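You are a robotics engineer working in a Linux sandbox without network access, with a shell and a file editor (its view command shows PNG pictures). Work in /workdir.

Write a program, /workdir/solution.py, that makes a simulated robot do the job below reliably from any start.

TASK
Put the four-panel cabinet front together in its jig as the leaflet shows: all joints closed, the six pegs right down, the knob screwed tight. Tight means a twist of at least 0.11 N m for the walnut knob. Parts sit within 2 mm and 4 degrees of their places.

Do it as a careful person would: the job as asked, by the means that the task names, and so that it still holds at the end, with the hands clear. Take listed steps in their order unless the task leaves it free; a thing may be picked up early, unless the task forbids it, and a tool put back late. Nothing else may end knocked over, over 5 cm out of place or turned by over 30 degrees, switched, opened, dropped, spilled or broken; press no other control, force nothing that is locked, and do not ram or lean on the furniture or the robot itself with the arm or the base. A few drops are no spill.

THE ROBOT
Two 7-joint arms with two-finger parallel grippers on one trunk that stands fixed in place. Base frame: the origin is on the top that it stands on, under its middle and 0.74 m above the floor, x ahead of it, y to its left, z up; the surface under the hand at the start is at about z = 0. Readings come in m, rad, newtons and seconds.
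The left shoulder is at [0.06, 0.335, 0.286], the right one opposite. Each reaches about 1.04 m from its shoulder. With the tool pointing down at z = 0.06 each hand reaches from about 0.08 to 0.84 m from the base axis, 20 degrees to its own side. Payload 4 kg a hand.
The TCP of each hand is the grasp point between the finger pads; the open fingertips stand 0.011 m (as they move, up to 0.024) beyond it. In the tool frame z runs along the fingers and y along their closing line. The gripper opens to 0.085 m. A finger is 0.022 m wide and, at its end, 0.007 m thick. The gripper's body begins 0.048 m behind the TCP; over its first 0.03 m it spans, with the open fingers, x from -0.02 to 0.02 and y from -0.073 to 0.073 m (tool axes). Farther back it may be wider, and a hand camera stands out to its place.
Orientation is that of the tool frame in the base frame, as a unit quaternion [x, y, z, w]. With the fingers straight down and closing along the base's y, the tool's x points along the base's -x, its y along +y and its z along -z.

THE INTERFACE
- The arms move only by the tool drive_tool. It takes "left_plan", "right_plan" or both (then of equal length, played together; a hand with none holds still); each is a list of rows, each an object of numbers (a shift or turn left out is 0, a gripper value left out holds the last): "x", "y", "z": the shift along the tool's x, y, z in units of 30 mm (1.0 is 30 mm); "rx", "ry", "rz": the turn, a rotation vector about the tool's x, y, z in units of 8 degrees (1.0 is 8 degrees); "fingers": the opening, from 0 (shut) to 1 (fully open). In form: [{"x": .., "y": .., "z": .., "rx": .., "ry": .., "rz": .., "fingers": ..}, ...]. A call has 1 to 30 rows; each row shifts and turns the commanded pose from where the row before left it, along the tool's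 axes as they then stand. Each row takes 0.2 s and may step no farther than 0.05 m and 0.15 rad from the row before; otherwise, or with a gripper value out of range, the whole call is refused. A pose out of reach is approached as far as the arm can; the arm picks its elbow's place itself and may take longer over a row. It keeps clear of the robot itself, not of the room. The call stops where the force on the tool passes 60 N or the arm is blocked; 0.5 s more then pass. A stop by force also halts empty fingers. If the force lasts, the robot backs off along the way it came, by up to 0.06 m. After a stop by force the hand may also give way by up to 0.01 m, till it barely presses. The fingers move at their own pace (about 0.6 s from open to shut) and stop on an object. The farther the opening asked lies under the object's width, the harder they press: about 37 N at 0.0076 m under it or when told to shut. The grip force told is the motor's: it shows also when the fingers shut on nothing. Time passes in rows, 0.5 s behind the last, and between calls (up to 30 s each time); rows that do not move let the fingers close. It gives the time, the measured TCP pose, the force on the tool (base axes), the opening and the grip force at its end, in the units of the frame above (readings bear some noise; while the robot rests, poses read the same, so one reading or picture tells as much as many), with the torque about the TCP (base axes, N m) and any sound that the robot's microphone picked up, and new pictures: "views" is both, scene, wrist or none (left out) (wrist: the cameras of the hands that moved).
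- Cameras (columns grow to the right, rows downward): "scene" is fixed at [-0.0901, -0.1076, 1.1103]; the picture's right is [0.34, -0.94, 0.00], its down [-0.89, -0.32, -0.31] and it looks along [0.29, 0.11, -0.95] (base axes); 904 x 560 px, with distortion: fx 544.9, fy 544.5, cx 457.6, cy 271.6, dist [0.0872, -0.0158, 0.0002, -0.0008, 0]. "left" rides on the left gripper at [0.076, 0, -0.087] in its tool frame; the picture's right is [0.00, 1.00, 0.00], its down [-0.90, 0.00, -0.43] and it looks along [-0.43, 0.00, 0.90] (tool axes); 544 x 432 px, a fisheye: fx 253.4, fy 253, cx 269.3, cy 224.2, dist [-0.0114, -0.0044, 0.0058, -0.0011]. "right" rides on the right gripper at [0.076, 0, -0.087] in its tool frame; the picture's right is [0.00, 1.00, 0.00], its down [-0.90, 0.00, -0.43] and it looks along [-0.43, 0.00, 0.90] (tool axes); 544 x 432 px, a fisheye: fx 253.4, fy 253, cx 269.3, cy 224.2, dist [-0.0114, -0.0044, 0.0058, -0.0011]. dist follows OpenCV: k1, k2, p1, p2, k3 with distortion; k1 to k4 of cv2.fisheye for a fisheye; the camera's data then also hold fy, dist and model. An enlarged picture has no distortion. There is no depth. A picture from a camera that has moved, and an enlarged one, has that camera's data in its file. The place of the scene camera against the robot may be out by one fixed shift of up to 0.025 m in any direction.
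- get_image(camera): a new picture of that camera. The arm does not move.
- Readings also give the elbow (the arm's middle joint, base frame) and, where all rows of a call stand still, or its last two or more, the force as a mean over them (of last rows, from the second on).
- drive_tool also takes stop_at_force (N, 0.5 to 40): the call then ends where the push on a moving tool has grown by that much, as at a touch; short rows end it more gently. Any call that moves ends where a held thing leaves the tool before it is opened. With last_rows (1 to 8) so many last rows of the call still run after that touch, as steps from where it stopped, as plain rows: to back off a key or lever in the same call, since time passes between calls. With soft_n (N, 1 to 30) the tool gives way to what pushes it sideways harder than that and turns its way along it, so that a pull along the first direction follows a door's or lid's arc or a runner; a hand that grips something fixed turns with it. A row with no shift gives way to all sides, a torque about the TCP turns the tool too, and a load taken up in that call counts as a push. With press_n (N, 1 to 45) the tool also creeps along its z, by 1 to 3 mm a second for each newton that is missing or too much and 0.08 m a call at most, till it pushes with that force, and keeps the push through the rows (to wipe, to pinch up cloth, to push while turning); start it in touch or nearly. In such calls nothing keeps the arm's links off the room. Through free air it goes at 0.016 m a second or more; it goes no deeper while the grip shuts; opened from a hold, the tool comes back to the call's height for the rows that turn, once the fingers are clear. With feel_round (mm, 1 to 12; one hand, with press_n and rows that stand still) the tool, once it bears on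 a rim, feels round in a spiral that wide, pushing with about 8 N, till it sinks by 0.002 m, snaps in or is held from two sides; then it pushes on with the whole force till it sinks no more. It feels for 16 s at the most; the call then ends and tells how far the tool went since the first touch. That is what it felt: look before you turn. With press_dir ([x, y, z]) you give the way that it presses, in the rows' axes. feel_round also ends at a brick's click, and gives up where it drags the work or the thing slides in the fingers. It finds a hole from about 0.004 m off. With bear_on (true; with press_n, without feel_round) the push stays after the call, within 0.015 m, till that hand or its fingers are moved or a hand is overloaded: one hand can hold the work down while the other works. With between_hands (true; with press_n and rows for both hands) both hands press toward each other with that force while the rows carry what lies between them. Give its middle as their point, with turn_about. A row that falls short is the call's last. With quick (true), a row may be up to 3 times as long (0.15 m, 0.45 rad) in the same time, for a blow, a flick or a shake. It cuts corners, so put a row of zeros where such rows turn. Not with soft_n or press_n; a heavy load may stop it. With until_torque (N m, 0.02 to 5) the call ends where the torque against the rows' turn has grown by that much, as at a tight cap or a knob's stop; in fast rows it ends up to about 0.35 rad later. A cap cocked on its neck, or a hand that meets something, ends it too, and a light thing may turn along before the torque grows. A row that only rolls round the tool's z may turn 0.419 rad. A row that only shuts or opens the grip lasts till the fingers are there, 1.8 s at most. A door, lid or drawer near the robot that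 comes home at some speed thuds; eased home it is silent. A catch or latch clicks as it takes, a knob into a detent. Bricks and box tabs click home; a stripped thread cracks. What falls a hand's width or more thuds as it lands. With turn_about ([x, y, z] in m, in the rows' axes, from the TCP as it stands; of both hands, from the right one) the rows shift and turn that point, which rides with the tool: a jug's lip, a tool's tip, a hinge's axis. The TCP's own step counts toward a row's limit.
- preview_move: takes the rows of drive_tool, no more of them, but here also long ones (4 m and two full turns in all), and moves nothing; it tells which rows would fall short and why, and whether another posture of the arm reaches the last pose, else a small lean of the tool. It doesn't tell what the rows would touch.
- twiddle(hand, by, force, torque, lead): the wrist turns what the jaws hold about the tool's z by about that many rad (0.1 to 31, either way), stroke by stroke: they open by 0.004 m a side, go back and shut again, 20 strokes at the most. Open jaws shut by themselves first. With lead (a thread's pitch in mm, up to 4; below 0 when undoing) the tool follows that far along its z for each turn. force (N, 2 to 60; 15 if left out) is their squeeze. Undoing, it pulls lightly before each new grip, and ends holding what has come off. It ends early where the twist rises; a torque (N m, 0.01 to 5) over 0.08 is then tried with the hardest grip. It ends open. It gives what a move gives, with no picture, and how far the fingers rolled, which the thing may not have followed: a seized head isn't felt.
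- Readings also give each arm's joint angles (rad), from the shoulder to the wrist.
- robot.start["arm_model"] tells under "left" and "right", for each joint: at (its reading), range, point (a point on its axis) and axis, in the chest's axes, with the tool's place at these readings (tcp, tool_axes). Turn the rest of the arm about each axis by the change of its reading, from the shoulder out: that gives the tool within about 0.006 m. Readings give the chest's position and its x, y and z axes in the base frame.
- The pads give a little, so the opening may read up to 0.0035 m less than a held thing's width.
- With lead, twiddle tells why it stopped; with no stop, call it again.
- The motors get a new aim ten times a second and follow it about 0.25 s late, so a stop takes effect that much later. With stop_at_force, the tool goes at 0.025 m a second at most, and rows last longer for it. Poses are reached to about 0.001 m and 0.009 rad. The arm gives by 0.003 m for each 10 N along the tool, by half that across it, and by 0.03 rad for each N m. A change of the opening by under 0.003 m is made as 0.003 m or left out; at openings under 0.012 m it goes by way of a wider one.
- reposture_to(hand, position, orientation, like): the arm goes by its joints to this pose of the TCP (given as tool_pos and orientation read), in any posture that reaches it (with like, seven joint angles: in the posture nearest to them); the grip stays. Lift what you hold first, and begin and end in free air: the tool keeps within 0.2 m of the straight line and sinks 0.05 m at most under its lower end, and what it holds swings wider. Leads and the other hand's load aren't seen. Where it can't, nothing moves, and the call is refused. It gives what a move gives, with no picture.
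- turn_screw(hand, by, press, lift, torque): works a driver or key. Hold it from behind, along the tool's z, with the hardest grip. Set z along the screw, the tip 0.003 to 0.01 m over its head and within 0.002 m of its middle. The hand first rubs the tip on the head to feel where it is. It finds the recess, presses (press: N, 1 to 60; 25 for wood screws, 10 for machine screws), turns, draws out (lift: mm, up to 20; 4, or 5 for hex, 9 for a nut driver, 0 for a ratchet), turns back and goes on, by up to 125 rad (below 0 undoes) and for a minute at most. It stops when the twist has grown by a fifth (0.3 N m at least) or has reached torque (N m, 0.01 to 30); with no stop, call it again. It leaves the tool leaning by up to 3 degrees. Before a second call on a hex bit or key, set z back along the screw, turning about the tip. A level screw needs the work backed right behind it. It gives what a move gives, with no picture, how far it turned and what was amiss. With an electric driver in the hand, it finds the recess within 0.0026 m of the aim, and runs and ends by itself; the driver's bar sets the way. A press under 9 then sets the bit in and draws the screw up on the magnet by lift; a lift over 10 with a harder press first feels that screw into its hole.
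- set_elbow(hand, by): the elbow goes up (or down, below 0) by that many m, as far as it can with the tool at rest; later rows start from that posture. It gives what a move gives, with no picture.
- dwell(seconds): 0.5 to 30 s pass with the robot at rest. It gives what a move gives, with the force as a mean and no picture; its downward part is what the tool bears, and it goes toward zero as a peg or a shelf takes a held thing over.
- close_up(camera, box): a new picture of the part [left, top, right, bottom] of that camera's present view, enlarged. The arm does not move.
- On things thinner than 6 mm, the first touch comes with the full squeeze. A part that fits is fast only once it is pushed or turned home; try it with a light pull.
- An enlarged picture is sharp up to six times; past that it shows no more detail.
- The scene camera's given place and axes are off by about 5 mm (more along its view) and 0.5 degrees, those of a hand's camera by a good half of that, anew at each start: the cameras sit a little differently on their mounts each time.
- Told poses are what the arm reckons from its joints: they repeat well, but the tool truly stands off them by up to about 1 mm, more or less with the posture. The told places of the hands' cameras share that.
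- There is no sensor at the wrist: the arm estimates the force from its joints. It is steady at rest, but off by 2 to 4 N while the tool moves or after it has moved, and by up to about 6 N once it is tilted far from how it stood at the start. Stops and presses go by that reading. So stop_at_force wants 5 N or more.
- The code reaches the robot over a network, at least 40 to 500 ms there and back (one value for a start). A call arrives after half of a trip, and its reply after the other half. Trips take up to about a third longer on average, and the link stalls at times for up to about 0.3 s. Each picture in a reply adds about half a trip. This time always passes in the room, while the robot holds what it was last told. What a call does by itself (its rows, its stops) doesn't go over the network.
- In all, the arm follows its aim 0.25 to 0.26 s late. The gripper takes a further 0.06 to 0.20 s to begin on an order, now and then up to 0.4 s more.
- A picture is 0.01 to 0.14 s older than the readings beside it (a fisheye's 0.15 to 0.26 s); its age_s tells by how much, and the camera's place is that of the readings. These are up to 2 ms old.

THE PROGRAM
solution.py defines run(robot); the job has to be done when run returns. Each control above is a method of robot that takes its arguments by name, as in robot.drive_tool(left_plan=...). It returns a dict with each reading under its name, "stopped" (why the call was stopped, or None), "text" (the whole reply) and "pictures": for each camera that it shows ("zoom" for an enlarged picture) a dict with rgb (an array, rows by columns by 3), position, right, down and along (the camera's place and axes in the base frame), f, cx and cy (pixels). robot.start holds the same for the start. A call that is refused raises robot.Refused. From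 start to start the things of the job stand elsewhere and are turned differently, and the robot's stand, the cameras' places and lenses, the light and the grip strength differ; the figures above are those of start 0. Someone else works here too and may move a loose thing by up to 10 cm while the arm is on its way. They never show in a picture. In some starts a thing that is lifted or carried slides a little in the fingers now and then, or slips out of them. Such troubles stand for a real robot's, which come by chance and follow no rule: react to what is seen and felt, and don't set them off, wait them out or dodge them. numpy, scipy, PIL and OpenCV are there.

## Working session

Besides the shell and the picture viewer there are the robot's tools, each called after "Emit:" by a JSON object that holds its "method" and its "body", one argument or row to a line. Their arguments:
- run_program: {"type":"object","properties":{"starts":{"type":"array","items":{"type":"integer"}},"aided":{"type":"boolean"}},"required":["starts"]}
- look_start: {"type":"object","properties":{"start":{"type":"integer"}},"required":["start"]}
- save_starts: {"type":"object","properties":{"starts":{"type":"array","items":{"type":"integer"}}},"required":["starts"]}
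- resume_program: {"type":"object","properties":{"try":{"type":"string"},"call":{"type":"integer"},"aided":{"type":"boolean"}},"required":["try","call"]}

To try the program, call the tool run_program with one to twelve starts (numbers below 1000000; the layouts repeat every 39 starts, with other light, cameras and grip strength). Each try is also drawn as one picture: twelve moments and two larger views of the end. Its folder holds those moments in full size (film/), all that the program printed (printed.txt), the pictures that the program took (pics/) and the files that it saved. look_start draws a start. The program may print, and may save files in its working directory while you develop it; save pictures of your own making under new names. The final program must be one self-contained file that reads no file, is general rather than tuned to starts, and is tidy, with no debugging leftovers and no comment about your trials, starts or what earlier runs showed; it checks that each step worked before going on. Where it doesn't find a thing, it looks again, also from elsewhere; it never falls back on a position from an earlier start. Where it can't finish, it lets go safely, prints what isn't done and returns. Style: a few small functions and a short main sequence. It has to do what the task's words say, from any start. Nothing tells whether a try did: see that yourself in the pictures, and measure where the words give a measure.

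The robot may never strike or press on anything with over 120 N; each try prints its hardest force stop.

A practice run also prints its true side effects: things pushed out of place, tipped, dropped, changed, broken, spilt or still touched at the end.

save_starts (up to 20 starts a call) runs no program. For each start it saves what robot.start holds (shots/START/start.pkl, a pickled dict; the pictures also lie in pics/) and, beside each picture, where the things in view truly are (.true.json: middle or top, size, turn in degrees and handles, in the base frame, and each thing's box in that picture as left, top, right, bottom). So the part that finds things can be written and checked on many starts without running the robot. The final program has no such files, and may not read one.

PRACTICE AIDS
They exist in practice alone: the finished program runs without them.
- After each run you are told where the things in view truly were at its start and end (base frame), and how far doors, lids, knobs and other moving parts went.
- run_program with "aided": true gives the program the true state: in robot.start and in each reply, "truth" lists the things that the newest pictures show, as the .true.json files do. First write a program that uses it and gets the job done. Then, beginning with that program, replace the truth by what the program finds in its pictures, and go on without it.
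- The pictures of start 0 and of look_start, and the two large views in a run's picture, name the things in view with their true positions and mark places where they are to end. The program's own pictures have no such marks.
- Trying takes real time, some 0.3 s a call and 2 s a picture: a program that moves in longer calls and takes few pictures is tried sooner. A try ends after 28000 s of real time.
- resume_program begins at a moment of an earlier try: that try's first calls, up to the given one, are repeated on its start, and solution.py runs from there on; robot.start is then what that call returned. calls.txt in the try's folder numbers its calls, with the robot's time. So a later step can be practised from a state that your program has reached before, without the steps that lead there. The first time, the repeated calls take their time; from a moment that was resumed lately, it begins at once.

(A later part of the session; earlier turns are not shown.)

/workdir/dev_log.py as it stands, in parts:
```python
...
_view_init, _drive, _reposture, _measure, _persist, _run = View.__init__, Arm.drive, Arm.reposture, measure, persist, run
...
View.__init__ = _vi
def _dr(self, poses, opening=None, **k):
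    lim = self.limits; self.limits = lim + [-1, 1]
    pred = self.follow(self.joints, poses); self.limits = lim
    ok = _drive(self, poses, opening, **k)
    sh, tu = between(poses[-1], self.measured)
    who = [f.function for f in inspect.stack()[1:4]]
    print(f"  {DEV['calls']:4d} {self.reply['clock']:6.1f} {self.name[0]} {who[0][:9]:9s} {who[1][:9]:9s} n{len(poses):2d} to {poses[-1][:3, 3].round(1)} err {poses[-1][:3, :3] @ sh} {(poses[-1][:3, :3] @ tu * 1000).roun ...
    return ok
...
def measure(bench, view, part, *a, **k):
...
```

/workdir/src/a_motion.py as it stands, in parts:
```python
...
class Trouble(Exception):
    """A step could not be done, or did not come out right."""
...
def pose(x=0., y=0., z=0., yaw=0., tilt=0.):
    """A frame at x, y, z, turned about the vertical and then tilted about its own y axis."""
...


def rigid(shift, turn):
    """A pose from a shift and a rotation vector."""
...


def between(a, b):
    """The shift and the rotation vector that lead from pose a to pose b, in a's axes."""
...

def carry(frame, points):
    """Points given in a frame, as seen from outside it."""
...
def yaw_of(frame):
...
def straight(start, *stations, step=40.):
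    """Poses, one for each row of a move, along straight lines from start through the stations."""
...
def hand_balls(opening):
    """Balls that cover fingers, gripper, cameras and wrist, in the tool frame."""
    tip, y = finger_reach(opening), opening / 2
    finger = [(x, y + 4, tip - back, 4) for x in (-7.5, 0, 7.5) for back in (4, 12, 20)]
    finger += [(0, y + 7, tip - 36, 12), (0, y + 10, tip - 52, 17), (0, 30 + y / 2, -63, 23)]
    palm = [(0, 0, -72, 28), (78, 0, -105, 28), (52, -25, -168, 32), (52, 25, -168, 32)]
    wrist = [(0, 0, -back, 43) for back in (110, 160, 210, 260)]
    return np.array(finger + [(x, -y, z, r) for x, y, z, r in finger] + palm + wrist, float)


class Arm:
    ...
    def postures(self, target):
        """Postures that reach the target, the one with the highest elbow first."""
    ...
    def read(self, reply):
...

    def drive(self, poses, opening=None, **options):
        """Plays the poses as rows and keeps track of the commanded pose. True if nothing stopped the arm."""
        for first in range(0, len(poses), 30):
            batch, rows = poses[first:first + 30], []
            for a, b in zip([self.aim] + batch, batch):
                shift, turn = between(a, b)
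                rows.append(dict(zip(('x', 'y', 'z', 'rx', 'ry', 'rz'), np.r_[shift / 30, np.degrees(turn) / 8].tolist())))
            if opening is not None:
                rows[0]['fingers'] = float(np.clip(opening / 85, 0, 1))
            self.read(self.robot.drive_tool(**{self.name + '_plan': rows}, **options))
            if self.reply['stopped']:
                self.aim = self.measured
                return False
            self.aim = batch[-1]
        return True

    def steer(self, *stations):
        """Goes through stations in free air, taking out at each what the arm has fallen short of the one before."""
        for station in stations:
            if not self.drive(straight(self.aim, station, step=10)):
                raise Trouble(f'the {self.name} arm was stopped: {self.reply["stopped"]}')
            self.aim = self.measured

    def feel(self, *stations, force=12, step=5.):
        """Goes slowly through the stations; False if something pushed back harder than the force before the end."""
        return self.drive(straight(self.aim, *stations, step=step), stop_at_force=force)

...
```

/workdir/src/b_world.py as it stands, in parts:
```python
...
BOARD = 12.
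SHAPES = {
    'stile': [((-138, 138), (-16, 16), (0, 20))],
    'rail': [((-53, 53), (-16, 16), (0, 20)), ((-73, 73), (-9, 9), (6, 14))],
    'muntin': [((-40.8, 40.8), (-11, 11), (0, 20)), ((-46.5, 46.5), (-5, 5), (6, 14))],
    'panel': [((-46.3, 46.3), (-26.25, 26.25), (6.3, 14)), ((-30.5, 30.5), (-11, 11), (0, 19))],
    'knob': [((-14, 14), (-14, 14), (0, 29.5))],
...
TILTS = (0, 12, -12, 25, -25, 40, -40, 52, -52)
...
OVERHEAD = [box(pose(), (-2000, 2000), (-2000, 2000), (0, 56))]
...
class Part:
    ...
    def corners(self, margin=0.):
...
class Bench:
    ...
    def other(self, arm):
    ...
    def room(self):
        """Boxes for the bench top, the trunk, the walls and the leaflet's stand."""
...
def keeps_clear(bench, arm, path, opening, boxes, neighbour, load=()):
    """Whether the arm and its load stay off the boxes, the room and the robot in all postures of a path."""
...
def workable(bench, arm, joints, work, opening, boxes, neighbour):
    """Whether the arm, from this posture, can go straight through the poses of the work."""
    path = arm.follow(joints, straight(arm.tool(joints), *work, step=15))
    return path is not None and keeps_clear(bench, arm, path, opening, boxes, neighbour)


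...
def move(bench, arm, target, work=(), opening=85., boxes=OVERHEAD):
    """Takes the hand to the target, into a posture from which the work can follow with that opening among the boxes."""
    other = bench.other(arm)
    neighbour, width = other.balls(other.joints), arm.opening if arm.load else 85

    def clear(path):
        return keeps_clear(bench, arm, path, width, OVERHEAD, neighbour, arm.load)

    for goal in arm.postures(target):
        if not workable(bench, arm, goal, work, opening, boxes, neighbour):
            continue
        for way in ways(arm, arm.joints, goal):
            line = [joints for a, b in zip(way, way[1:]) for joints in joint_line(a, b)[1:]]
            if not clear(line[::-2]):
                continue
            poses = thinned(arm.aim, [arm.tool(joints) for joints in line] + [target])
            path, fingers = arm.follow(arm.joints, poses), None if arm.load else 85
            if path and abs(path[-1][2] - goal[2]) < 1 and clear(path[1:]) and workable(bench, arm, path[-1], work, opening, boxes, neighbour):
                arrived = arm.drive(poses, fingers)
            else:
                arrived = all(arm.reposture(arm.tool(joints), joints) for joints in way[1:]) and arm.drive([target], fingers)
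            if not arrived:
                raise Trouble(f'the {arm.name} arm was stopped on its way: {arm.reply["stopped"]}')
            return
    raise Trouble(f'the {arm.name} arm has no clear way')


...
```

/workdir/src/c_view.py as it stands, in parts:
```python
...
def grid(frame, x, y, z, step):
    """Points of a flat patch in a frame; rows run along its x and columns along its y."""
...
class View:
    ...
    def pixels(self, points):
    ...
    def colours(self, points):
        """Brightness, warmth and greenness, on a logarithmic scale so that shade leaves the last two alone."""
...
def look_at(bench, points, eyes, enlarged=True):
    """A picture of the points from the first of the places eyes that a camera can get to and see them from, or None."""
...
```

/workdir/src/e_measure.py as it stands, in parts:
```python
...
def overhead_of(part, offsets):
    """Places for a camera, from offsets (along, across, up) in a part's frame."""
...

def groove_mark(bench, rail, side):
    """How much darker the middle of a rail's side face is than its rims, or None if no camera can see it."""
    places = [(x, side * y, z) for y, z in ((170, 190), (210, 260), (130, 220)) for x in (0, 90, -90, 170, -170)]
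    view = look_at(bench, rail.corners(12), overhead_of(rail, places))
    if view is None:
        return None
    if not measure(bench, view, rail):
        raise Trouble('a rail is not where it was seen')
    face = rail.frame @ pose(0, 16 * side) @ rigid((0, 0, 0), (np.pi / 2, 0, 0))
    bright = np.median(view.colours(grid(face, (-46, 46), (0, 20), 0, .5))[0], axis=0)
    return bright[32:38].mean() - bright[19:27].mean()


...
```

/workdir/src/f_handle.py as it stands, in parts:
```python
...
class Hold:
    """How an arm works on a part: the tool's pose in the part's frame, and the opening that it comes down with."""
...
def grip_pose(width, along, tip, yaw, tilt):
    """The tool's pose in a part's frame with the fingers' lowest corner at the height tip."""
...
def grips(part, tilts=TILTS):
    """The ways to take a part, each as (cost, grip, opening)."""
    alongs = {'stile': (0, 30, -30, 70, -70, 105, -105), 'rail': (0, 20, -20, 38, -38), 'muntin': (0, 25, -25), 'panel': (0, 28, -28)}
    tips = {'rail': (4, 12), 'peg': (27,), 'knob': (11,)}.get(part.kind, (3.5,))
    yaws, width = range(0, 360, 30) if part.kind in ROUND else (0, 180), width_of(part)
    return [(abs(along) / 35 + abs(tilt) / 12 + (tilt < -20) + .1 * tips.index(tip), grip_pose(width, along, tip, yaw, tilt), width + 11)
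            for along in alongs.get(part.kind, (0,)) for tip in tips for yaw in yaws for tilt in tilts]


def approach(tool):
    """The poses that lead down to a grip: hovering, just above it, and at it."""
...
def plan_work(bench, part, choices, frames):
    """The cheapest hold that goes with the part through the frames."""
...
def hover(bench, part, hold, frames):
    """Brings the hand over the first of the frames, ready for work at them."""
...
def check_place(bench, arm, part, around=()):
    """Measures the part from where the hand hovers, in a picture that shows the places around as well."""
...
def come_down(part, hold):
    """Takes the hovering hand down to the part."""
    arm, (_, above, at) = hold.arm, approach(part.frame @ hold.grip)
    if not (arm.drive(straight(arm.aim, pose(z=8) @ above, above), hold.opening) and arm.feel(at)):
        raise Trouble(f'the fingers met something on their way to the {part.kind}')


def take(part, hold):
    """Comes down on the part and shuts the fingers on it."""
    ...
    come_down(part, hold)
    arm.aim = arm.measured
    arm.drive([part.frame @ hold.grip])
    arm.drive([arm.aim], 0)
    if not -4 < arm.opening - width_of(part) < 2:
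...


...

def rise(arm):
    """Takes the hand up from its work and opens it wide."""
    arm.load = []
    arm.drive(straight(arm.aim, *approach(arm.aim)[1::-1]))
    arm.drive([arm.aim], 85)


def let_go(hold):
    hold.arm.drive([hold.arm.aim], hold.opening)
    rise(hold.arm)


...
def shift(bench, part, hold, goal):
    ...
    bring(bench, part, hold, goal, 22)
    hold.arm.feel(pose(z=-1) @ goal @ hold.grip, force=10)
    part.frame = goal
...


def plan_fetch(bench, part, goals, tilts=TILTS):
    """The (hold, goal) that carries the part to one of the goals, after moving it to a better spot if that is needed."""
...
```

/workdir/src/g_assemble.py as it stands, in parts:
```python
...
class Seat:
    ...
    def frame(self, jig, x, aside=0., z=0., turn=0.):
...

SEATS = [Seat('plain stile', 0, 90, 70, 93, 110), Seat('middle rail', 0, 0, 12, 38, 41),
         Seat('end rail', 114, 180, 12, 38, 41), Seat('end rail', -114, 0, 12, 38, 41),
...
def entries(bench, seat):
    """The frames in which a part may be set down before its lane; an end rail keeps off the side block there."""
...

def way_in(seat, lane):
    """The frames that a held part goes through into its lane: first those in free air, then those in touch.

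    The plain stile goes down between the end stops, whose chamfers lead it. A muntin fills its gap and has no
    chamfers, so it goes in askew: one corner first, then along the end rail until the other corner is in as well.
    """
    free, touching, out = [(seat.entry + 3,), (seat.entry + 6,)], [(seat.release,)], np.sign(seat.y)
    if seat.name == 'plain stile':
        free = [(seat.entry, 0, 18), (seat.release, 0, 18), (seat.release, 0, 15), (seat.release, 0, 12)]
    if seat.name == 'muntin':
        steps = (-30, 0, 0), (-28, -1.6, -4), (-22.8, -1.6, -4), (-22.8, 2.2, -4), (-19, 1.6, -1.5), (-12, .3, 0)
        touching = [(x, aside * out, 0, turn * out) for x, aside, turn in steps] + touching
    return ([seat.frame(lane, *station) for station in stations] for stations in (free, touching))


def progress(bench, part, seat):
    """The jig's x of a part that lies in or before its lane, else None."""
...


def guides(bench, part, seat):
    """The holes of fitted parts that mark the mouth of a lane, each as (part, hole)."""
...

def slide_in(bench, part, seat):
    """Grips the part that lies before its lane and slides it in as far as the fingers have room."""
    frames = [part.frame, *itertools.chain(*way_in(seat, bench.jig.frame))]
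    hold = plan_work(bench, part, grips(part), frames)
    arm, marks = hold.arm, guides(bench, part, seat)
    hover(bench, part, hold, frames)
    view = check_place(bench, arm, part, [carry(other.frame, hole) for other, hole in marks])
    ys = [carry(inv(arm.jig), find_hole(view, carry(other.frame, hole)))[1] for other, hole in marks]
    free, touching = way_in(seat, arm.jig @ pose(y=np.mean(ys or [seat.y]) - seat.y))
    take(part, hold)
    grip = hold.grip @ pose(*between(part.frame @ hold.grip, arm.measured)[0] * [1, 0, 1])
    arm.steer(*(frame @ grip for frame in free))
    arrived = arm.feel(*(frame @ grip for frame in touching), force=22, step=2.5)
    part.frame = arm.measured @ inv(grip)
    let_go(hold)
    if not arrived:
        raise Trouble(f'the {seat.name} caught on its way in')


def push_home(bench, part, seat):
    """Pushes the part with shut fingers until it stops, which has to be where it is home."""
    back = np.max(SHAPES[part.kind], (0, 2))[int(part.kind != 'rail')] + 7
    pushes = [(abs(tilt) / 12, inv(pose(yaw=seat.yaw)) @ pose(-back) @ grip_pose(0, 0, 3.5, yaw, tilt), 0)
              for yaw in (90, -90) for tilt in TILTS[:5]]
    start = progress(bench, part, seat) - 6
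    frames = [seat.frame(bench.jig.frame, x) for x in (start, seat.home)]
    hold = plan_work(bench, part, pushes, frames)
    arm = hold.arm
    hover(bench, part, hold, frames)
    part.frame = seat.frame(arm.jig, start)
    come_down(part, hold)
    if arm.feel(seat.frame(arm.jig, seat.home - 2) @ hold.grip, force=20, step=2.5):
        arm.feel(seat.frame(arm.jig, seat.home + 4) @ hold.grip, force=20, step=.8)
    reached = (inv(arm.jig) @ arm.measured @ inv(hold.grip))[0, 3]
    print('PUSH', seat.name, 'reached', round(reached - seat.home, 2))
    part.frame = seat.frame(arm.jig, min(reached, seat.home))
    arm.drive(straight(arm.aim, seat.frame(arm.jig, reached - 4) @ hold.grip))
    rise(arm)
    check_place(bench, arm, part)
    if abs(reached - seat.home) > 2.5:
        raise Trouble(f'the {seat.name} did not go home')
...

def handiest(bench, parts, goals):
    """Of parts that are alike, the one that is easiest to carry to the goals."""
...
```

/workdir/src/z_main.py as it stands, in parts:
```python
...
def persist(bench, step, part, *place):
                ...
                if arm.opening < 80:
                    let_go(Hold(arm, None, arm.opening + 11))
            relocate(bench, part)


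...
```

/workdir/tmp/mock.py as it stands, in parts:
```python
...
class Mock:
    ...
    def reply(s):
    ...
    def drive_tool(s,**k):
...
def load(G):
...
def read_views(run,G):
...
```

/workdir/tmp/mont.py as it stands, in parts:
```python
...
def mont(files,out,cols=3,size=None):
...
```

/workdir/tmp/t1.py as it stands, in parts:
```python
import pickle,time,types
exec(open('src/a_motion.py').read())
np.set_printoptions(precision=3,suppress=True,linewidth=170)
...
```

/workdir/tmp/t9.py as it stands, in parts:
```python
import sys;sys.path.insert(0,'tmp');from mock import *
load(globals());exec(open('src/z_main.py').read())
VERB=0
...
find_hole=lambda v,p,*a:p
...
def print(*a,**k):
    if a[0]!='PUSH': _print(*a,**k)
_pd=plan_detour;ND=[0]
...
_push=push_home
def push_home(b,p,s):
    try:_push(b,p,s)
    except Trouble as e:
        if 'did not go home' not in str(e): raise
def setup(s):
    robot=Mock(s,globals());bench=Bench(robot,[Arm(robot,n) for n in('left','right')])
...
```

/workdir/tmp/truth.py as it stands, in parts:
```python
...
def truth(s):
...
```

```bash
cd /workdir && cat >> tmp/mock.py <<'EOF'
def bench_of(v,G):
    b=G['Bench'](None,[],G['Part']('jig',v.jig),v.leaflet,[G['Part'](k,f,n,fit) for k,n,f,fit in v.parts]);v.arm.tint=v.tint;v.arm.jig=v.armjig
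    return b
def things(v): return v.truth['things'] if isinstance(v.truth,dict) else v.truth or []
def centred(v,b,kind,G):
    """the part of this kind nearest to the picture's middle"""
    c=[p for p in b.parts if p.kind==kind];h,w=v.picture['rgb'].shape[:2]
    return min(c,key=lambda p:np.linalg.norm(v.pixels(p.frame[:3,3])-[w/2,h/2]))
EOF
cat > tmp/t10.py <<'EOF'
import sys;sys.path.insert(0,'tmp');from mock import *;from mont import mont
load(globals());G=globals();ims=[]
for run in sys.argv[1:]:
  for v in read_views(run,G):
    if 'groove_mark' in v.tag:
        b=bench_of(v,G);r=centred(v,b,'rail',G);measure(b,v,r)
        side=np.sign(carry(inv(r.frame),v.camera[:3,3])[1])
        t=min([t for t in things(v) if 'rail' in t['name']],key=lambda t:norm(np.multiply(t['centre'][:2],1000)-r.frame[:2,3]))
        gro='double' in t['name'] or np.cos(np.radians(t['yaw']))*r.frame[0,1]*side+np.sin(np.radians(t['yaw']))*r.frame[1,1]*side>0
        face=r.frame@pose(0,16*side)@rigid((0,0,0),(np.pi/2,0,0));P=grid(face,(-46,46),(0,20),0,.5)
        br=np.median(v.colours(P)[0],axis=0)
        print(run,v.n,gro,round(br[32:38].mean()-br[19:27].mean(),2),(br[::3]-br[32:38].mean()).round(2))
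        ims.append(v.picture['rgb'][...,::-1])
mont(ims[:12],'tmp/a.jpg',4,400)
EOF
python3 tmp/t10.py 009_start0 009_start2 009_start5 009_start16; grep -h "MEASURE" runs/009_start{0,5,16}/printed.txt | cut -c1-170 | grep -v "jig \[11[01]"; grep -h "stopped in" runs/009_start0/printed.txt | head -1
```

```text
009_start0 22 True 1.42 [-0.3  -0.39 -0.28 -0.32 -0.27 -0.72 -1.   -1.36 -1.54 -1.26 -0.06  0.    0.   -0.01]
009_start0 23 False 0.04 [-0.01 -0.32 -0.16 -0.16 -0.19 -0.12 -0.04 -0.03 -0.06 -0.03  0.05  0.06 -0.04 -0.02]
009_start0 24 False -0.02 [-0.12 -0.24 -0.09 -0.06 -0.1  -0.13 -0.08 -0.01  0.06  0.09  0.1   0.07 -0.09 -0.03]
009_start0 25 True 1.1 [-0.81 -0.55 -0.39 -0.34 -0.55 -0.79 -0.91 -1.07 -1.21 -1.   -0.   -0.05  0.07  0.09]
009_start0 26 True 0.89 [ 0.08 -0.27 -0.08 -0.03  0.12 -0.35 -0.69 -0.81 -0.98 -0.89  0.08  0.05 -0.05 -0.06]
009_start0 27 True 0.79 [-0.23 -0.29 -0.22 -0.23 -0.32 -0.46 -0.51 -0.71 -0.87 -1.11 -0.02 -0.03  0.01  0.03]
009_start2 22 True 0.61 [-0.23 -0.25 -0.26 -0.35 -0.27 -0.36 -0.37 -0.52 -0.78 -0.69 -0.05  0.    0.01  0.02]
009_start2 23 False 0.01 [-0.55 -0.29 -0.15 -0.17 -0.18 -0.08 -0.03 -0.02 -0.01  0.04  0.07  0.05 -0.04  0.07]
009_start2 24 False 0.01 [-0.21 -0.21 -0.14 -0.13 -0.15 -0.13 -0.08 -0.04  0.02  0.05  0.09  0.08 -0.08 -0.03]
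009_start2 25 True 1.05 [-0.76 -0.58 -0.41 -0.29 -0.42 -0.75 -0.88 -0.99 -1.09 -1.23 -0.05 -0.05  0.07  0.1 ]
009_start2 26 True 0.83 [-0.13 -0.2  -0.11 -0.09 -0.13 -0.34 -0.67 -0.8  -0.88 -0.8   0.09  0.03 -0.04  0.11]
009_start2 27 True 0.7 [ 0.01 -0.26 -0.23 -0.23  0.08  0.01 -0.41 -0.68 -0.82 -0.86  0.1  -0.05  0.05  0.13]
009_start5 22 False 0.04 [-0.18 -0.28 -0.13 -0.16 -0.21 -0.13 -0.05 -0.01 -0.05 -0.02  0.04  0.06 -0.04  0.07]
009_start5 23 True 0.99 [-0.39 -0.34 -0.29 -0.39 -0.58 -0.86 -0.9  -0.95 -1.07 -0.86 -0.06 -0.01  0.01  0.12]
009_start5 24 True 0.83 [-0.15 -0.18 -0.13 -0.16  0.01 -0.11 -0.66 -0.91 -0.81 -0.65  0.06 -0.03  0.04  0.2 ]
009_start5 25 True 1.18 [-0.25 -0.31 -0.15 -0.11 -0.09 -0.49 -0.93 -1.13 -1.3  -1.1   0.01  0.04 -0.04  0.04]
009_start5 26 True 0.56 [-0.16 -0.27 -0.25 -0.23 -0.13 -0.34 -0.48 -0.54 -0.59 -0.61 -0.13 -0.05  0.07  0.14]
009_start5 27 False -0.01 [-0.37 -0.36 -0.27 -0.19 -0.15 -0.12 -0.07 -0.01  0.05  0.07  0.09  0.03 -0.04  0.31]
009_start16 22 True 0.55 [-0.2  -0.2  -0.08 -0.04 -0.1  -0.24 -0.34 -0.5  -0.61 -0.68 -0.04  0.04 -0.04  0.04]
009_start16 23 True 0.53 [-0.21 -0.16 -0.15 -0.19 -0.35 -0.44 -0.47 -0.48 -0.55 -0.64  0.06 -0.06  0.06  0.31]
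009_start16 24 True 0.85 [ 0.   -0.33 -0.23 -0.18 -0.11 -0.29 -0.51 -0.8  -0.99 -0.81 -0.09 -0.05  0.06  0.17]
009_start16 25 False -0.03 [-0.22 -0.32 -0.21 -0.14 -0.13 -0.12 -0.07 -0.    0.06  0.1   0.11  0.04 -0.05  0.26]
009_start16 26 True 0.52 [-0.13 -0.28 -0.29 -0.33 -0.33 -0.37 -0.4  -0.44 -0.55 -0.84 -0.26 -0.01  0.01  0.09]
009_start16 27 False 0.04 [-0.5  -0.51 -0.31 -0.22 -0.22 -0.13 -0.05 -0.02 -0.05 -0.04  0.03  0.06 -0.06  0.06]
  MEASURE v20 stile  True moved [-2.94 -4.05] -0.6 jig [275.94 330.72] 73.4 | knob stile off [-0.94 -0.05] -179.6 z [0.0, 0.028] tilt 0
  MEASURE v21 stile  True moved [-1.91 -5.29] -0.5 jig [175.11  89.42] 85.6 | plain stile off [0.09 1.71] 179.5 z [0.0, 0.02] tilt 0
  MEASURE v22 rail  True moved [-2.79 -2.43] -0.2 jig [-50.98 431.15] 163.9 | end rail off [-1.79 -1.43] -179.2 z [0.0, 0.02] tilt 0
  MEASURE v23 rail  True moved [1.09 1.78] -0.5 jig [-49.88 432.93] 163.3 | end rail off [-0.7   0.35] -179.7 z [0.0, 0.02] tilt 0
  MEASURE v24 rail  True moved [-2.17  0.77] -2.1 jig [ 78.61 491.43] 89.9 | end rail off [-1.17 -0.23] -0.1 z [0.0, 0.02] tilt 0
  MEASURE v25 rail  True moved [0.46 0.23] 0.3 jig [ 79.07 491.66] 90.2 | end rail off [-0.71  0.01] 0.2 z [0.0, 0.02] tilt 0
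  MEASURE v26 rail  True moved [-3.77 -0.76] 1.4 jig [-135.8   177.77] 65.4 | double-grooved rail off [-1.77  1.24] -179.6 z [0.0, 0.02] tilt 0
  MEASURE v27 rail  True moved [ 2.66 -0.89] -0.9 jig [-133.14  176.88] 64.6 | double-grooved rail off [0.89 0.36] 179.5 z [0.0, 0.02] tilt 0
  MEASURE v28 stile plain stile True moved [-0.4  -1.07] 0.1 jig [174.7   88.35] 85.7 | plain stile off [-0.32  0.64] 179.6 z [0.0, 0.02] tilt 0
  MEASURE v29 stile plain stile True moved [-1.2  -0.69] 0.2 jig [68.8  -0.69] 90.2 | plain stile off [0.73 0.66] -179.9 z [0.012, 0.032] tilt 0
  MEASURE v39 stile plain stile True moved [4.9 0.3] 0.0 jig [109.76   0.3 ] 90.0 | plain stile off [-0.32  0.63] 180.0 z [0.012, 0.032] tilt 0
  MEASURE v42 stile plain stile True moved [4.9 0.2] 0.0 jig [109.92   0.2 ] 90.0 | plain stile off [-0.15  0.53] 180.0 z [0.012, 0.032] tilt 0
  MEASURE v44 stile  True moved [-1.1   3.98] -0.1 jig [109.97  -0.35] 90.0 | plain stile off [-0.1  -0.02] 179.9 z [0.012, 0.032] tilt 0
  MEASURE v45 stile plain stile True moved [4.9 0.2] 0.0 jig [109.88   0.2 ] 90.0 | plain stile off [-0.19  0.53] 180.0 z [0.012, 0.032] tilt 0
  MEASURE v20 stile  True moved [-2.94 -1.  ] -0.2 jig [ 79.02 278.33] 177.9 | knob stile off [-0.94  0.  ] 179.8 z [0.0, 0.028] tilt 0
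  MEASURE v21 stile  True moved [-2.77 -2.32] 1.5 jig [ 28.25 219.95] 179.5 | plain stile off [-0.77 -0.32] -179.5 z [0.0, 0.02] tilt 0
  MEASURE v22 rail  True moved [-2.19 -0.73] -2.5 jig [ -7.32 359.5 ] 1.5 | end rail off [-1.19 -0.73] -0.5 z [0.0, 0.02] tilt 0
  MEASURE v23 rail  True moved [-0.74  1.68] 0.0 jig [ -8.06 361.18] 1.5 | end rail off [-1.94  0.95] -0.5 z [0.0, 0.02] tilt 0
  MEASURE v24 rail  True moved [-1.31  0.83] -2.6 jig [ 95.48 442.17] 1.5 | double-grooved rail off [-1.31 -0.17] 0.4 z [0.0, 0.02] tilt 0
  MEASURE v25 rail  True moved [-0.76  1.66] -0.2 jig [ 94.72 443.83] 1.3 | double-grooved rail off [-2.07  1.49] 0.3 z [0.0, 0.02] tilt 0
  MEASURE v26 rail  True moved [-2.35 -1.64] 0.2 jig [-148.51  403.46] 80.2 | end rail off [-0.35 -1.64] -179.8 z [0.0, 0.02] tilt 0
  MEASURE v27 rail  True moved [-0.73  1.63] -0.2 jig [-149.25  405.09] 80.1 | end rail off [-1.08 -0.  ] -180.0 z [0.0, 0.02] tilt 0
  MEASURE v28 stile plain stile True moved [-0.   -0.06] 0.1 jig [ 28.24 219.89] 179.6 | plain stile off [-0.78 -0.38] -179.5 z [0.0, 0.02] tilt 0
  MEASURE v29 stile plain stile True moved [0.6  0.29] -0.2 jig [70.6   0.29] 89.8 | plain stile off [0.36 0.98] 179.7 z [0.012, 0.032] tilt 0
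  MEASURE v20 stile  True moved [-2.05 -0.  ] 0.5 jig [ 60.55 387.34] 76.6 | knob stile off [ 0.95 -1.  ] 179.5 z [0.0, 0.028] tilt 0
  MEASURE v21 stile  True moved [-3.75 -1.37] -0.2 jig [ 62.04 211.97] 177.9 | plain stile off [ 0.25 -0.37] 179.8 z [0.0, 0.02] tilt 0
  MEASURE v22 rail  True moved [0.76 1.54] -0.7 jig [294.38 371.13] 39.4 | double-grooved rail off [-0.24 -0.46] 179.3 z [0.0, 0.02] tilt 0
  MEASURE v23 rail  True moved [-0.34  0.11] 0.0 jig [294.03 371.24] 39.4 | double-grooved rail off [-0.59 -0.35] 179.3 z [0.0, 0.02] tilt 0
  MEASURE v24 rail  True moved [-4.42  0.39] 0.4 jig [-145.83  399.5 ] 12.5 | end rail off [-0.42  1.39] 179.4 z [0.0, 0.02] tilt 0
  MEASURE v25 rail  True moved [ 1.37 -1.23] -0.2 jig [-144.46  398.27] 12.2 | end rail off [0.95 0.15] 179.2 z [0.0, 0.02] tilt 0
  MEASURE v26 rail  True moved [-3.51  2.04] -0.5 jig [-183.64  137.12] 35.5 | end rail off [-0.51  0.04] 179.5 z [0.0, 0.02] tilt 0
  MEASURE v27 rail  True moved [2.08 0.01] 0.0 jig [-181.56  137.13] 35.5 | end rail off [1.57 0.05] 179.5 z [0.0, 0.02] tilt 0
  MEASURE v28 stile plain stile True moved [-0.68  0.18] -0.3 jig [ 61.36 212.16] 177.5 | plain stile off [-0.43 -0.18] 179.5 z [0.0, 0.02] tilt 0
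  MEASURE v29 stile plain stile True moved [-2.49 -0.52] -0.6 jig [67.51 -0.52] 89.4 | plain stile off [-0.51  0.13] 179.3 z [0.012, 0.032] tilt 0
  MEASURE v30 stile plain stile True moved [ 4.23 -0.96] -0.2 jig [109.07  -0.52] 89.5 | plain stile off [-0.96 -0.91] 179.4 z [0.012, 0.032] tilt 0
  MEASURE v32 stile  True moved [-1.32 -5.93] -0.5 jig [109.7    0.46] 89.6 | plain stile off [-0.32  0.07] 179.5 z [0.012, 0.032] tilt 0
  MEASURE v33 stile plain stile True moved [ 4.63 -0.96] -0.2 jig [109.22  -0.51] 89.5 | plain stile off [-0.81 -0.91] 179.5 z [0.012, 0.032] tilt 0
  MEASURE v36 stile plain stile True moved [ 4.12 -0.76] -0.2 jig [109.    -0.32] 89.5 | plain stile off [-1.03 -0.71] 179.4 z [0.012, 0.032] tilt 0
  MEASURE v38 stile  True moved [-1.34 -7.01] -0.4 jig [109.69  -0.62] 89.7 | plain stile off [-0.34 -1.01] 179.6 z [0.012, 0.032] tilt 0
  MEASURE v39 stile plain stile True moved [ 4.24 -0.75] -0.2 jig [108.98  -0.31] 89.5 | plain stile off [-1.04 -0.7 ] 179.5 z [0.012, 0.032] tilt 0
  MEASURE v42 stile plain stile True moved [ 4.4  -1.36] -0.2 jig [109.12  -0.92] 89.5 | plain stile off [-0.9  -1.31] 179.4 z [0.012, 0.032] tilt 0
  MEASURE v45 stile plain stile True moved [ 4.2  -1.17] -0.3 jig [109.01  -0.73] 89.4 | plain stile off [-1.01 -1.12] 179.4 z [0.012, 0.032] tilt 0
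```

View /workdir/tmp/a.jpg

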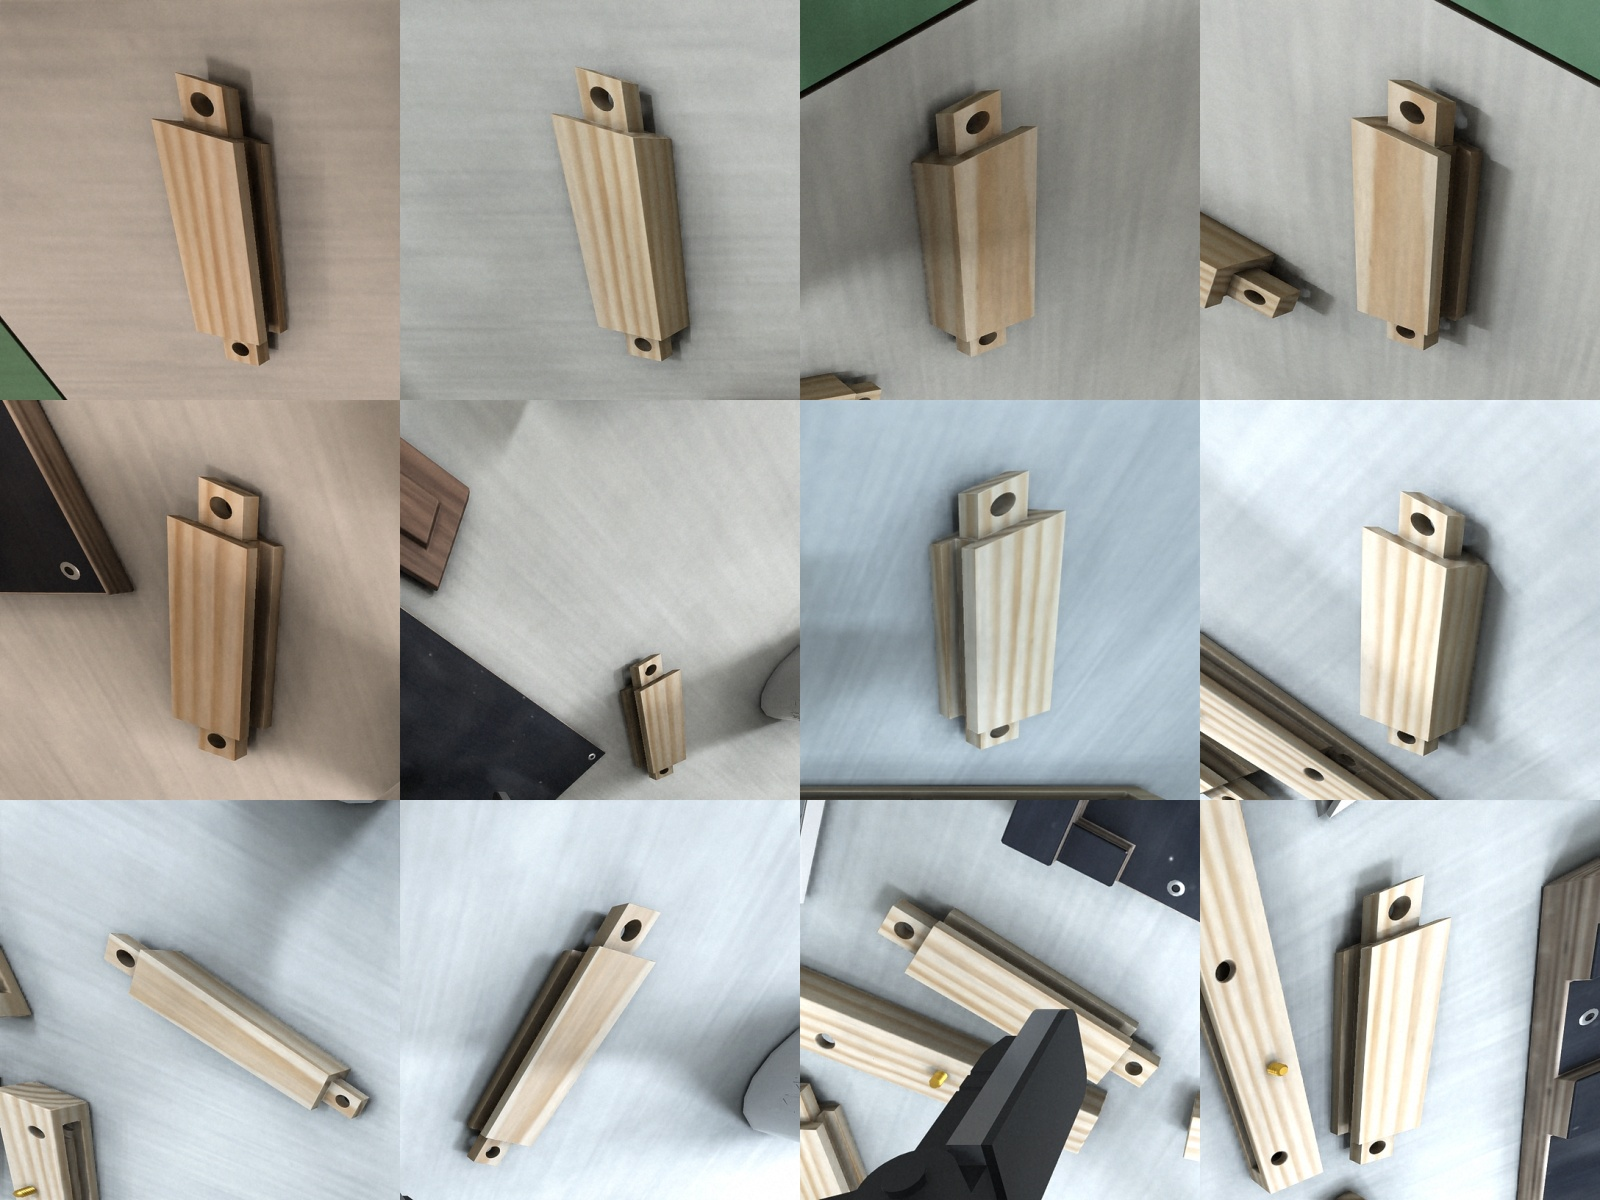

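```bash
cd /workdir
python3 - <<'EOF'
import re
def sub(p,*pairs):
    s=open(p).read()
    for a,b in pairs:
        assert a in s,(p,a)
        s=s.replace(a,b)
    open(p,'w').write(s)
s=open('src/a_motion.py').read()
a=s.index('    def steer(');b=s.index('    def feel(')
open('src/a_motion.py','w').write(s[:a]+s[b:])
sub('src/a_motion.py',
("finger = [(x, y + 4, tip - back, 4) for x in (-7.5, 0, 7.5) for back in (4, 12, 20)]",
 "finger = [(x * (11 - r), y + r, tip - back, r) for x in (-1, 0, 1) for back, r in ((4, 4), (12, 5.5), (20, 6))]"),
('''    def drive(self, poses, opening=None, **options):
        """Plays the poses as rows and keeps track of the commanded pose. True if nothing stopped the arm."""
        for first in range(0, len(poses), 30):
            batch, rows = poses[first:first + 30], []
            for a, b in zip([self.aim] + batch, batch):
                shift, turn = between(a, b)
                rows.append(dict(zip(('x', 'y', 'z', 'rx', 'ry', 'rz'), np.r_[shift / 30, np.degrees(turn) / 8].tolist())))
            if opening is not None:
                rows[0]['fingers'] = float(np.clip(opening / 85, 0, 1))
            self.read(self.robot.drive_tool(**{self.name + '_plan': rows}, **options))
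            if self.reply['stopped']:
                self.aim = self.measured
                return False
            self.aim = batch[-1]
        return True
''','''    def drive(self, poses, *openings, **options):
        """Plays the poses as rows, the first of them with the openings. True if nothing stopped the arm."""
        steps = [between(a, b) for a, b in zip([self.aim] + poses, poses)]
        rows = [dict(zip(('x', 'y', 'z', 'rx', 'ry', 'rz'), np.r_[shift / 30, np.degrees(turn) / 8].tolist())) for shift, turn in steps]
        for row, opening in zip(rows, openings):
            row['fingers'] = float(np.clip(opening / 85, 0, 1))
        for first in range(0, len(rows), 30):
            self.read(self.robot.drive_tool(**{self.name + '_plan': rows[first:first + 30]}, **options))
            if self.reply['stopped']:
                self.aim = self.measured
                return False
        self.aim = poses[-1]
        return True
'''))
sub('src/b_world.py',
("None if arm.load else 85","[] if arm.load else [85]"),("arm.drive(poses, fingers)","arm.drive(poses, *fingers)"),("arm.drive([target], fingers)","arm.drive([target], *fingers)"),
("    return path is not None and keeps_clear(bench, arm, path, opening, boxes, neighbour)",
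 "    return (path is not None and keeps_clear(bench, arm, path[:1], 85, OVERHEAD, neighbour)\n            and keeps_clear(bench, arm, path, opening, boxes, neighbour))"),
("    for goal in arm.postures(target):\n        if not workable",
 "    if np.abs(arm.aim - target).max() < 4 and norm(between(arm.aim, target)[1]) < .03 and workable(bench, arm, arm.joints, work, opening, boxes, neighbour):\n        return\n    for goal in arm.postures(target):\n        if not workable"))
sub('src/f_handle.py',
("    arm.aim = arm.measured\n    arm.drive([part.frame @ hold.grip])\n",""),
('''def rise(arm):
    """Takes the hand up from its work and opens it wide."""
    arm.load = []
    arm.drive(straight(arm.aim, *approach(arm.aim)[1::-1]))
    arm.drive([arm.aim], 85)


def let_go(hold):
    hold.arm.drive([hold.arm.aim], hold.opening)
    rise(hold.arm)
''','''def let_go(arm, opening):
    """Opens the fingers so far, takes the hand up from its work, and opens it wide."""
    arm.load = []
    arm.drive([arm.aim] + straight(arm.aim, *approach(arm.aim)[1::-1]), opening, opening, opening, 85)
'''),
("    let_go(hold)","    let_go(hold.arm, hold.opening)"),
("hold.arm.feel(pose(z=-1) @ goal @ hold.grip, force=10)","hold.arm.feel(goal @ hold.grip, force=15)"),
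("width + 11)","width + 10)"),
("straight(arm.aim, pose(z=8) @ above, above)","straight(arm.aim, above)"))
s=open('src/e_measure.py').read()
a=s.index('def groove_mark')
s=s[:a]+'''def is_grooved(bench, rail, side):
    """Whether a dark band runs along that side face of a rail, or None if no camera can see it."""
    places = [(x, side * y, z) for y, z in ((170, 190), (210, 260), (130, 220)) for x in (0, 90, -90, 170, -170)]
    view = look_at(bench, rail.corners(12), overhead_of(rail, places))
    if view is None:
        return None
    if not measure(bench, view, rail):
        raise Trouble('a rail is not where it was seen')
    face = rail.frame @ pose(0, 16 * side) @ rigid((0, 0, 0), (np.pi / 2, 0, 0))
    bright = np.median(view.colours(grid(face, (-46, 46), (0, 20), 0, .5))[0], axis=0)
    return bright[32:38].mean() - bright[19:27].mean() > .25


def identify(bench):
    """Tells the stiles apart, and the rails, and which of their sides are grooved, with no more looks than that takes."""
    stiles = [part for part in bench.parts if part.kind == 'stile' and not part.name]
    for stile, _ in sorted(((stile, stile_marks(bench, stile)) for stile in stiles), key=lambda pair: pair[1]):
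        stile.name = 'knob stile' if any(part.name == 'plain stile' for part in bench.parts) else 'plain stile'
    rails = [part for part in bench.parts if part.kind == 'rail']
    sides = {'middle rail': [(1, -1)], 'end rail': [(1,)], '': [(1, -1), (1,), (-1,)]}
    cases = [case for case in itertools.product(*(sides[rail.name] for rail in rails)) if sum(map(len, case)) == 4]
    for (number, rail), side in itertools.product(enumerate(rails), (1, -1)):
        if len({side in case[number] for case in cases}) > 1:
            grooved = is_grooved(bench, rail, side)
            cases = [case for case in cases if grooved in (None, side in case[number])]
    if len(cases) > 1:
        raise Trouble("the rails' grooves are not to be seen")
    for rail, grooved in zip(rails, cases[0]):
        rail.name, rail.frame = ('end rail', 'middle rail')[len(grooved) - 1], rail.frame @ pose(yaw=180 * (grooved[0] < 0))
'''
open('src/e_measure.py','w').write(s)
s=open('src/g_assemble.py').read()
a=s.index('def way_in');b=s.index('def progress')
s=s[:a]+'''def way_in(seat, lane):
    """The frames that a held part goes through into its lane.

    The plain stile goes down between the end stops, whose chamfers lead it. A muntin fills its gap and has no
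    chamfers, so it goes in askew: one corner first, then along the end rail until the other corner is in as well.
    """
    stations, out = [(seat.entry + 3,)], np.sign(seat.y)
    if seat.name == 'plain stile':
        stations = [(seat.entry, 0, 16), (seat.release, 0, 16)]
    if seat.name == 'muntin':
        askew = (-30, 0, 0), (-28, -2, -4), (-22.5, -2, -4), (-22.5, 3, -4), (-18, 3, -2), (-12, .5, 0)
        stations += [(x, aside * out, 0, turn * out) for x, aside, turn in askew]
    return [seat.frame(lane, *station) for station in stations + [(seat.release,)]]


'''+s[b:]
a=s.index('def slide_in');b=s.index('def handiest')
s=s[:a]+'''def slide_in(bench, part, seat):
    """Grips the part that lies before its lane and slides it in as far as the fingers have room."""
    frames = [part.frame, *way_in(seat, bench.jig.frame)]
    hold = plan_work(bench, part, grips(part), frames)
    arm, marks = hold.arm, guides(bench, part, seat)
    hover(bench, part, hold, frames)
    view = check_place(bench, arm, part, [carry(other.frame, hole) for other, hole in marks])
    ys = [carry(inv(arm.jig), find_hole(view, carry(other.frame, hole)))[1] for other, hole in marks]
    print('LANE', seat.name, np.array(ys))
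    lane = arm.jig @ pose(y=np.mean(ys or [seat.y]) - seat.y)
    take(part, hold)
    grip = hold.grip @ pose(*between(part.frame @ hold.grip, arm.measured)[0] * [1, 0, 1])
    arm.feel(*(frame @ grip for frame in way_in(seat, lane)), force=15, step=3)
    part.frame = arm.measured @ inv(grip)
    let_go(arm, hold.opening)
    x, _, z = carry(inv(arm.jig), part.frame[:3, 3])
    part.frame = pose(*part.frame[:2, 3], BOARD, yaw_of(part.frame))
    if x < min(seat.release, seat.home) - 5 or z > BOARD + 4:
        raise Trouble(f'the {seat.name} caught on its way in')


def push_home(bench, part, seat):
    """Pushes the part with shut fingers until it stops."""
    back = np.max(SHAPES[part.kind], (0, 2))[int(part.kind != 'rail')] + 12.3
    pushes = [(abs(tilt) / 12, inv(pose(yaw=seat.yaw)) @ pose(-back) @ grip_pose(0, 0, 3.5, yaw, tilt), 0)
              for yaw in (90, -90) for tilt in TILTS[:5]]
    start = progress(bench, part, seat) - 5
    frames = [seat.frame(bench.jig.frame, x) for x in (start, seat.home)]
    hold = plan_work(bench, part, pushes, frames)
    arm = hold.arm
    hover(bench, part, hold, frames)
    part.frame = seat.frame(arm.jig, start)
    come_down(part, hold)
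    arm.feel(seat.frame(arm.jig, seat.home + 12) @ hold.grip, force=15, step=3)
    reached = (inv(arm.jig) @ arm.measured @ inv(hold.grip))[0, 3]
    print('PUSH', seat.name, 'reached', round(reached - seat.home, 2))
    part.frame = seat.frame(arm.jig, min(reached, seat.home))
    arm.drive(straight(arm.aim, seat.frame(arm.jig, reached - 4) @ hold.grip))
    let_go(arm, 0)
    return arm


def install(bench, part, seat):
    if progress(bench, part, seat) is None:
        shift(bench, part, *plan_fetch(bench, part, entries(bench, seat)))
    if progress(bench, part, seat) < seat.release - 8:
        slide_in(bench, part, seat)
    arm = push_home(bench, part, seat)
    check_place(bench, arm, part)
    if abs(carry(inv(arm.jig), part.frame[:3, 3])[0] - seat.home) > 1.8:
        raise Trouble(f'the {seat.name} did not go home')


'''+s[b:]
s=s.replace("0, 90, 70, 93, 110","0, 90, 70, 92, 110").replace("12, 38, 41","12, 41, 41")
open('src/g_assemble.py','w').write(s)
sub('src/z_main.py',("let_go(Hold(arm, None, arm.opening + 11))","let_go(arm, arm.opening + 10)"))
sub('dev_log.py',("def _dr(self, poses, opening=None, **k):","def _dr(self, poses, *opening, **k):"),("_drive(self, poses, opening, **k)","_drive(self, poses, *opening, **k)"),("[:110]","[:60]"))
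sub('tmp/t9.py',("    if a[0]!='PUSH'","    if a[0] not in('PUSH','LANE')"),('''def push_home(b,p,s):
    try:_push(b,p,s)
    except Trouble as e:
        if 'did not go home' not in str(e): raise
''',''))
EOF
timeout 570 python3 tmp/t9.py
```

```text
0 [313.  50.] clock 474 calls 235 rep 0 0 detours 0 cpu 2.8
1 [313.   0.] clock 477 calls 235 rep 1 8 detours 0 cpu 2.8
2 [ 313. -100.] clock 516 calls 238 rep 0 0 detours 0 cpu 3.1
   FAIL the left arm has no clear way Seat(name='panel', y=-57, yaw=90, entry=-65, release=-16, home=9) [ 233. -303.] -91.0 ['<module>', 'install', 'shift', 'pick_up', 'hover', 'travel', 'move']
3 [313. 100.] clock 418 calls 196 rep 5 40 detours 0 cpu 4.1
4 [ 313. -100.] clock 501 calls 237 rep 2 14 detours 0 cpu 3.2
5 [313.   0.] clock 512 calls 237 rep 4 41 detours 0 cpu 3.3
6 [313.   0.] clock 499 calls 238 rep 2 18 detours 0 cpu 3.0
7 [313.   0.] clock 498 calls 239 rep 3 24 detours 0 cpu 2.5
8 [313. 100.] clock 501 calls 236 rep 5 47 detours 0 cpu 3.3
9 [ 313. -100.] clock 491 calls 235 rep 1 6 detours 0 cpu 3.0
   FAIL no hand can carry the rail to its place Seat(name='end rail', y=-114, yaw=0, entry=12, release=41, home=41) [646. 379.] -152.0 ['<module>', 'install', 'plan_fetch']
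10 [313.   0.] clock 161 calls 70 rep 1 8 detours 1 cpu 2.8
11 [313. 100.] clock 467 calls 234 rep 2 12 detours 0 cpu 3.0
12 [313. 100.] clock 506 calls 240 rep 2 15 detours 0 cpu 4.1
13 [313.   0.] clock 503 calls 238 rep 4 39 detours 0 cpu 2.5
14 [313.   0.] clock 529 calls 245 rep 7 50 detours 0 cpu 3.3
15 [313. -50.] clock 507 calls 236 rep 1 5 detours 0 cpu 2.5
16 [ 313. -200.] clock 602 calls 255 rep 9 85 detours 0 cpu 3.3
17 [313. 100.] clock 494 calls 237 rep 3 26 detours 0 cpu 2.2
18 [313.   0.] clock 547 calls 251 rep 3 26 detours 1 cpu 4.4
19 [313. 100.] clock 501 calls 237 rep 6 49 detours 0 cpu 2.3
20 [ 313. -100.] clock 513 calls 239 rep 4 33 detours 0 cpu 3.4
21 [313.   0.] clock 488 calls 239 rep 1 8 detours 0 cpu 4.3
22 [ 313. -200.] clock 584 calls 252 rep 7 58 detours 0 cpu 4.2
23 [313.   0.] clock 487 calls 238 rep 4 19 detours 0 cpu 3.4
24 [313.   0.] clock 488 calls 236 rep 2 16 detours 0 cpu 4.2
25 [313.   0.] clock 483 calls 236 rep 2 16 detours 0 cpu 3.0
26 [313.   0.] clock 500 calls 241 rep 5 36 detours 0 cpu 3.5
27 [313.   0.] clock 519 calls 237 rep 2 28 detours 0 cpu 3.3
28 [313.   0.] clock 488 calls 232 rep 0 0 detours 0 cpu 2.6
29 [313. 100.] clock 496 calls 238 rep 3 29 detours 0 cpu 2.7
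30 [313.   0.] clock 544 calls 250 rep 8 70 detours 1 cpu 4.3
31 [313. 100.] clock 530 calls 247 rep 3 30 detours 1 cpu 3.7
32 [313. -50.] clock 504 calls 241 rep 4 20 detours 0 cpu 2.8
33 [313.   0.] clock 509 calls 238 rep 4 34 detours 0 cpu 2.8
34 [313. -50.] clock 493 calls 238 rep 2 18 detours 0 cpu 2.7
35 [313.  50.] clock 498 calls 238 rep 3 29 detours 0 cpu 2.9
   FAIL no hand can carry the panel to its place Seat(name='panel', y=-57, yaw=90, entry=-65, release=-16, home=9) [ 152. -359.] -94.0 ['<module>', 'install', 'plan_fetch']
36 [313.   0.] clock 409 calls 193 rep 0 0 detours 1 cpu 4.2
37 [313.   0.] clock 494 calls 237 rep 4 32 detours 0 cpu 3.2
38 [313.   0.] clock 496 calls 235 rep 3 32 detours 0 cpu 2.5
```

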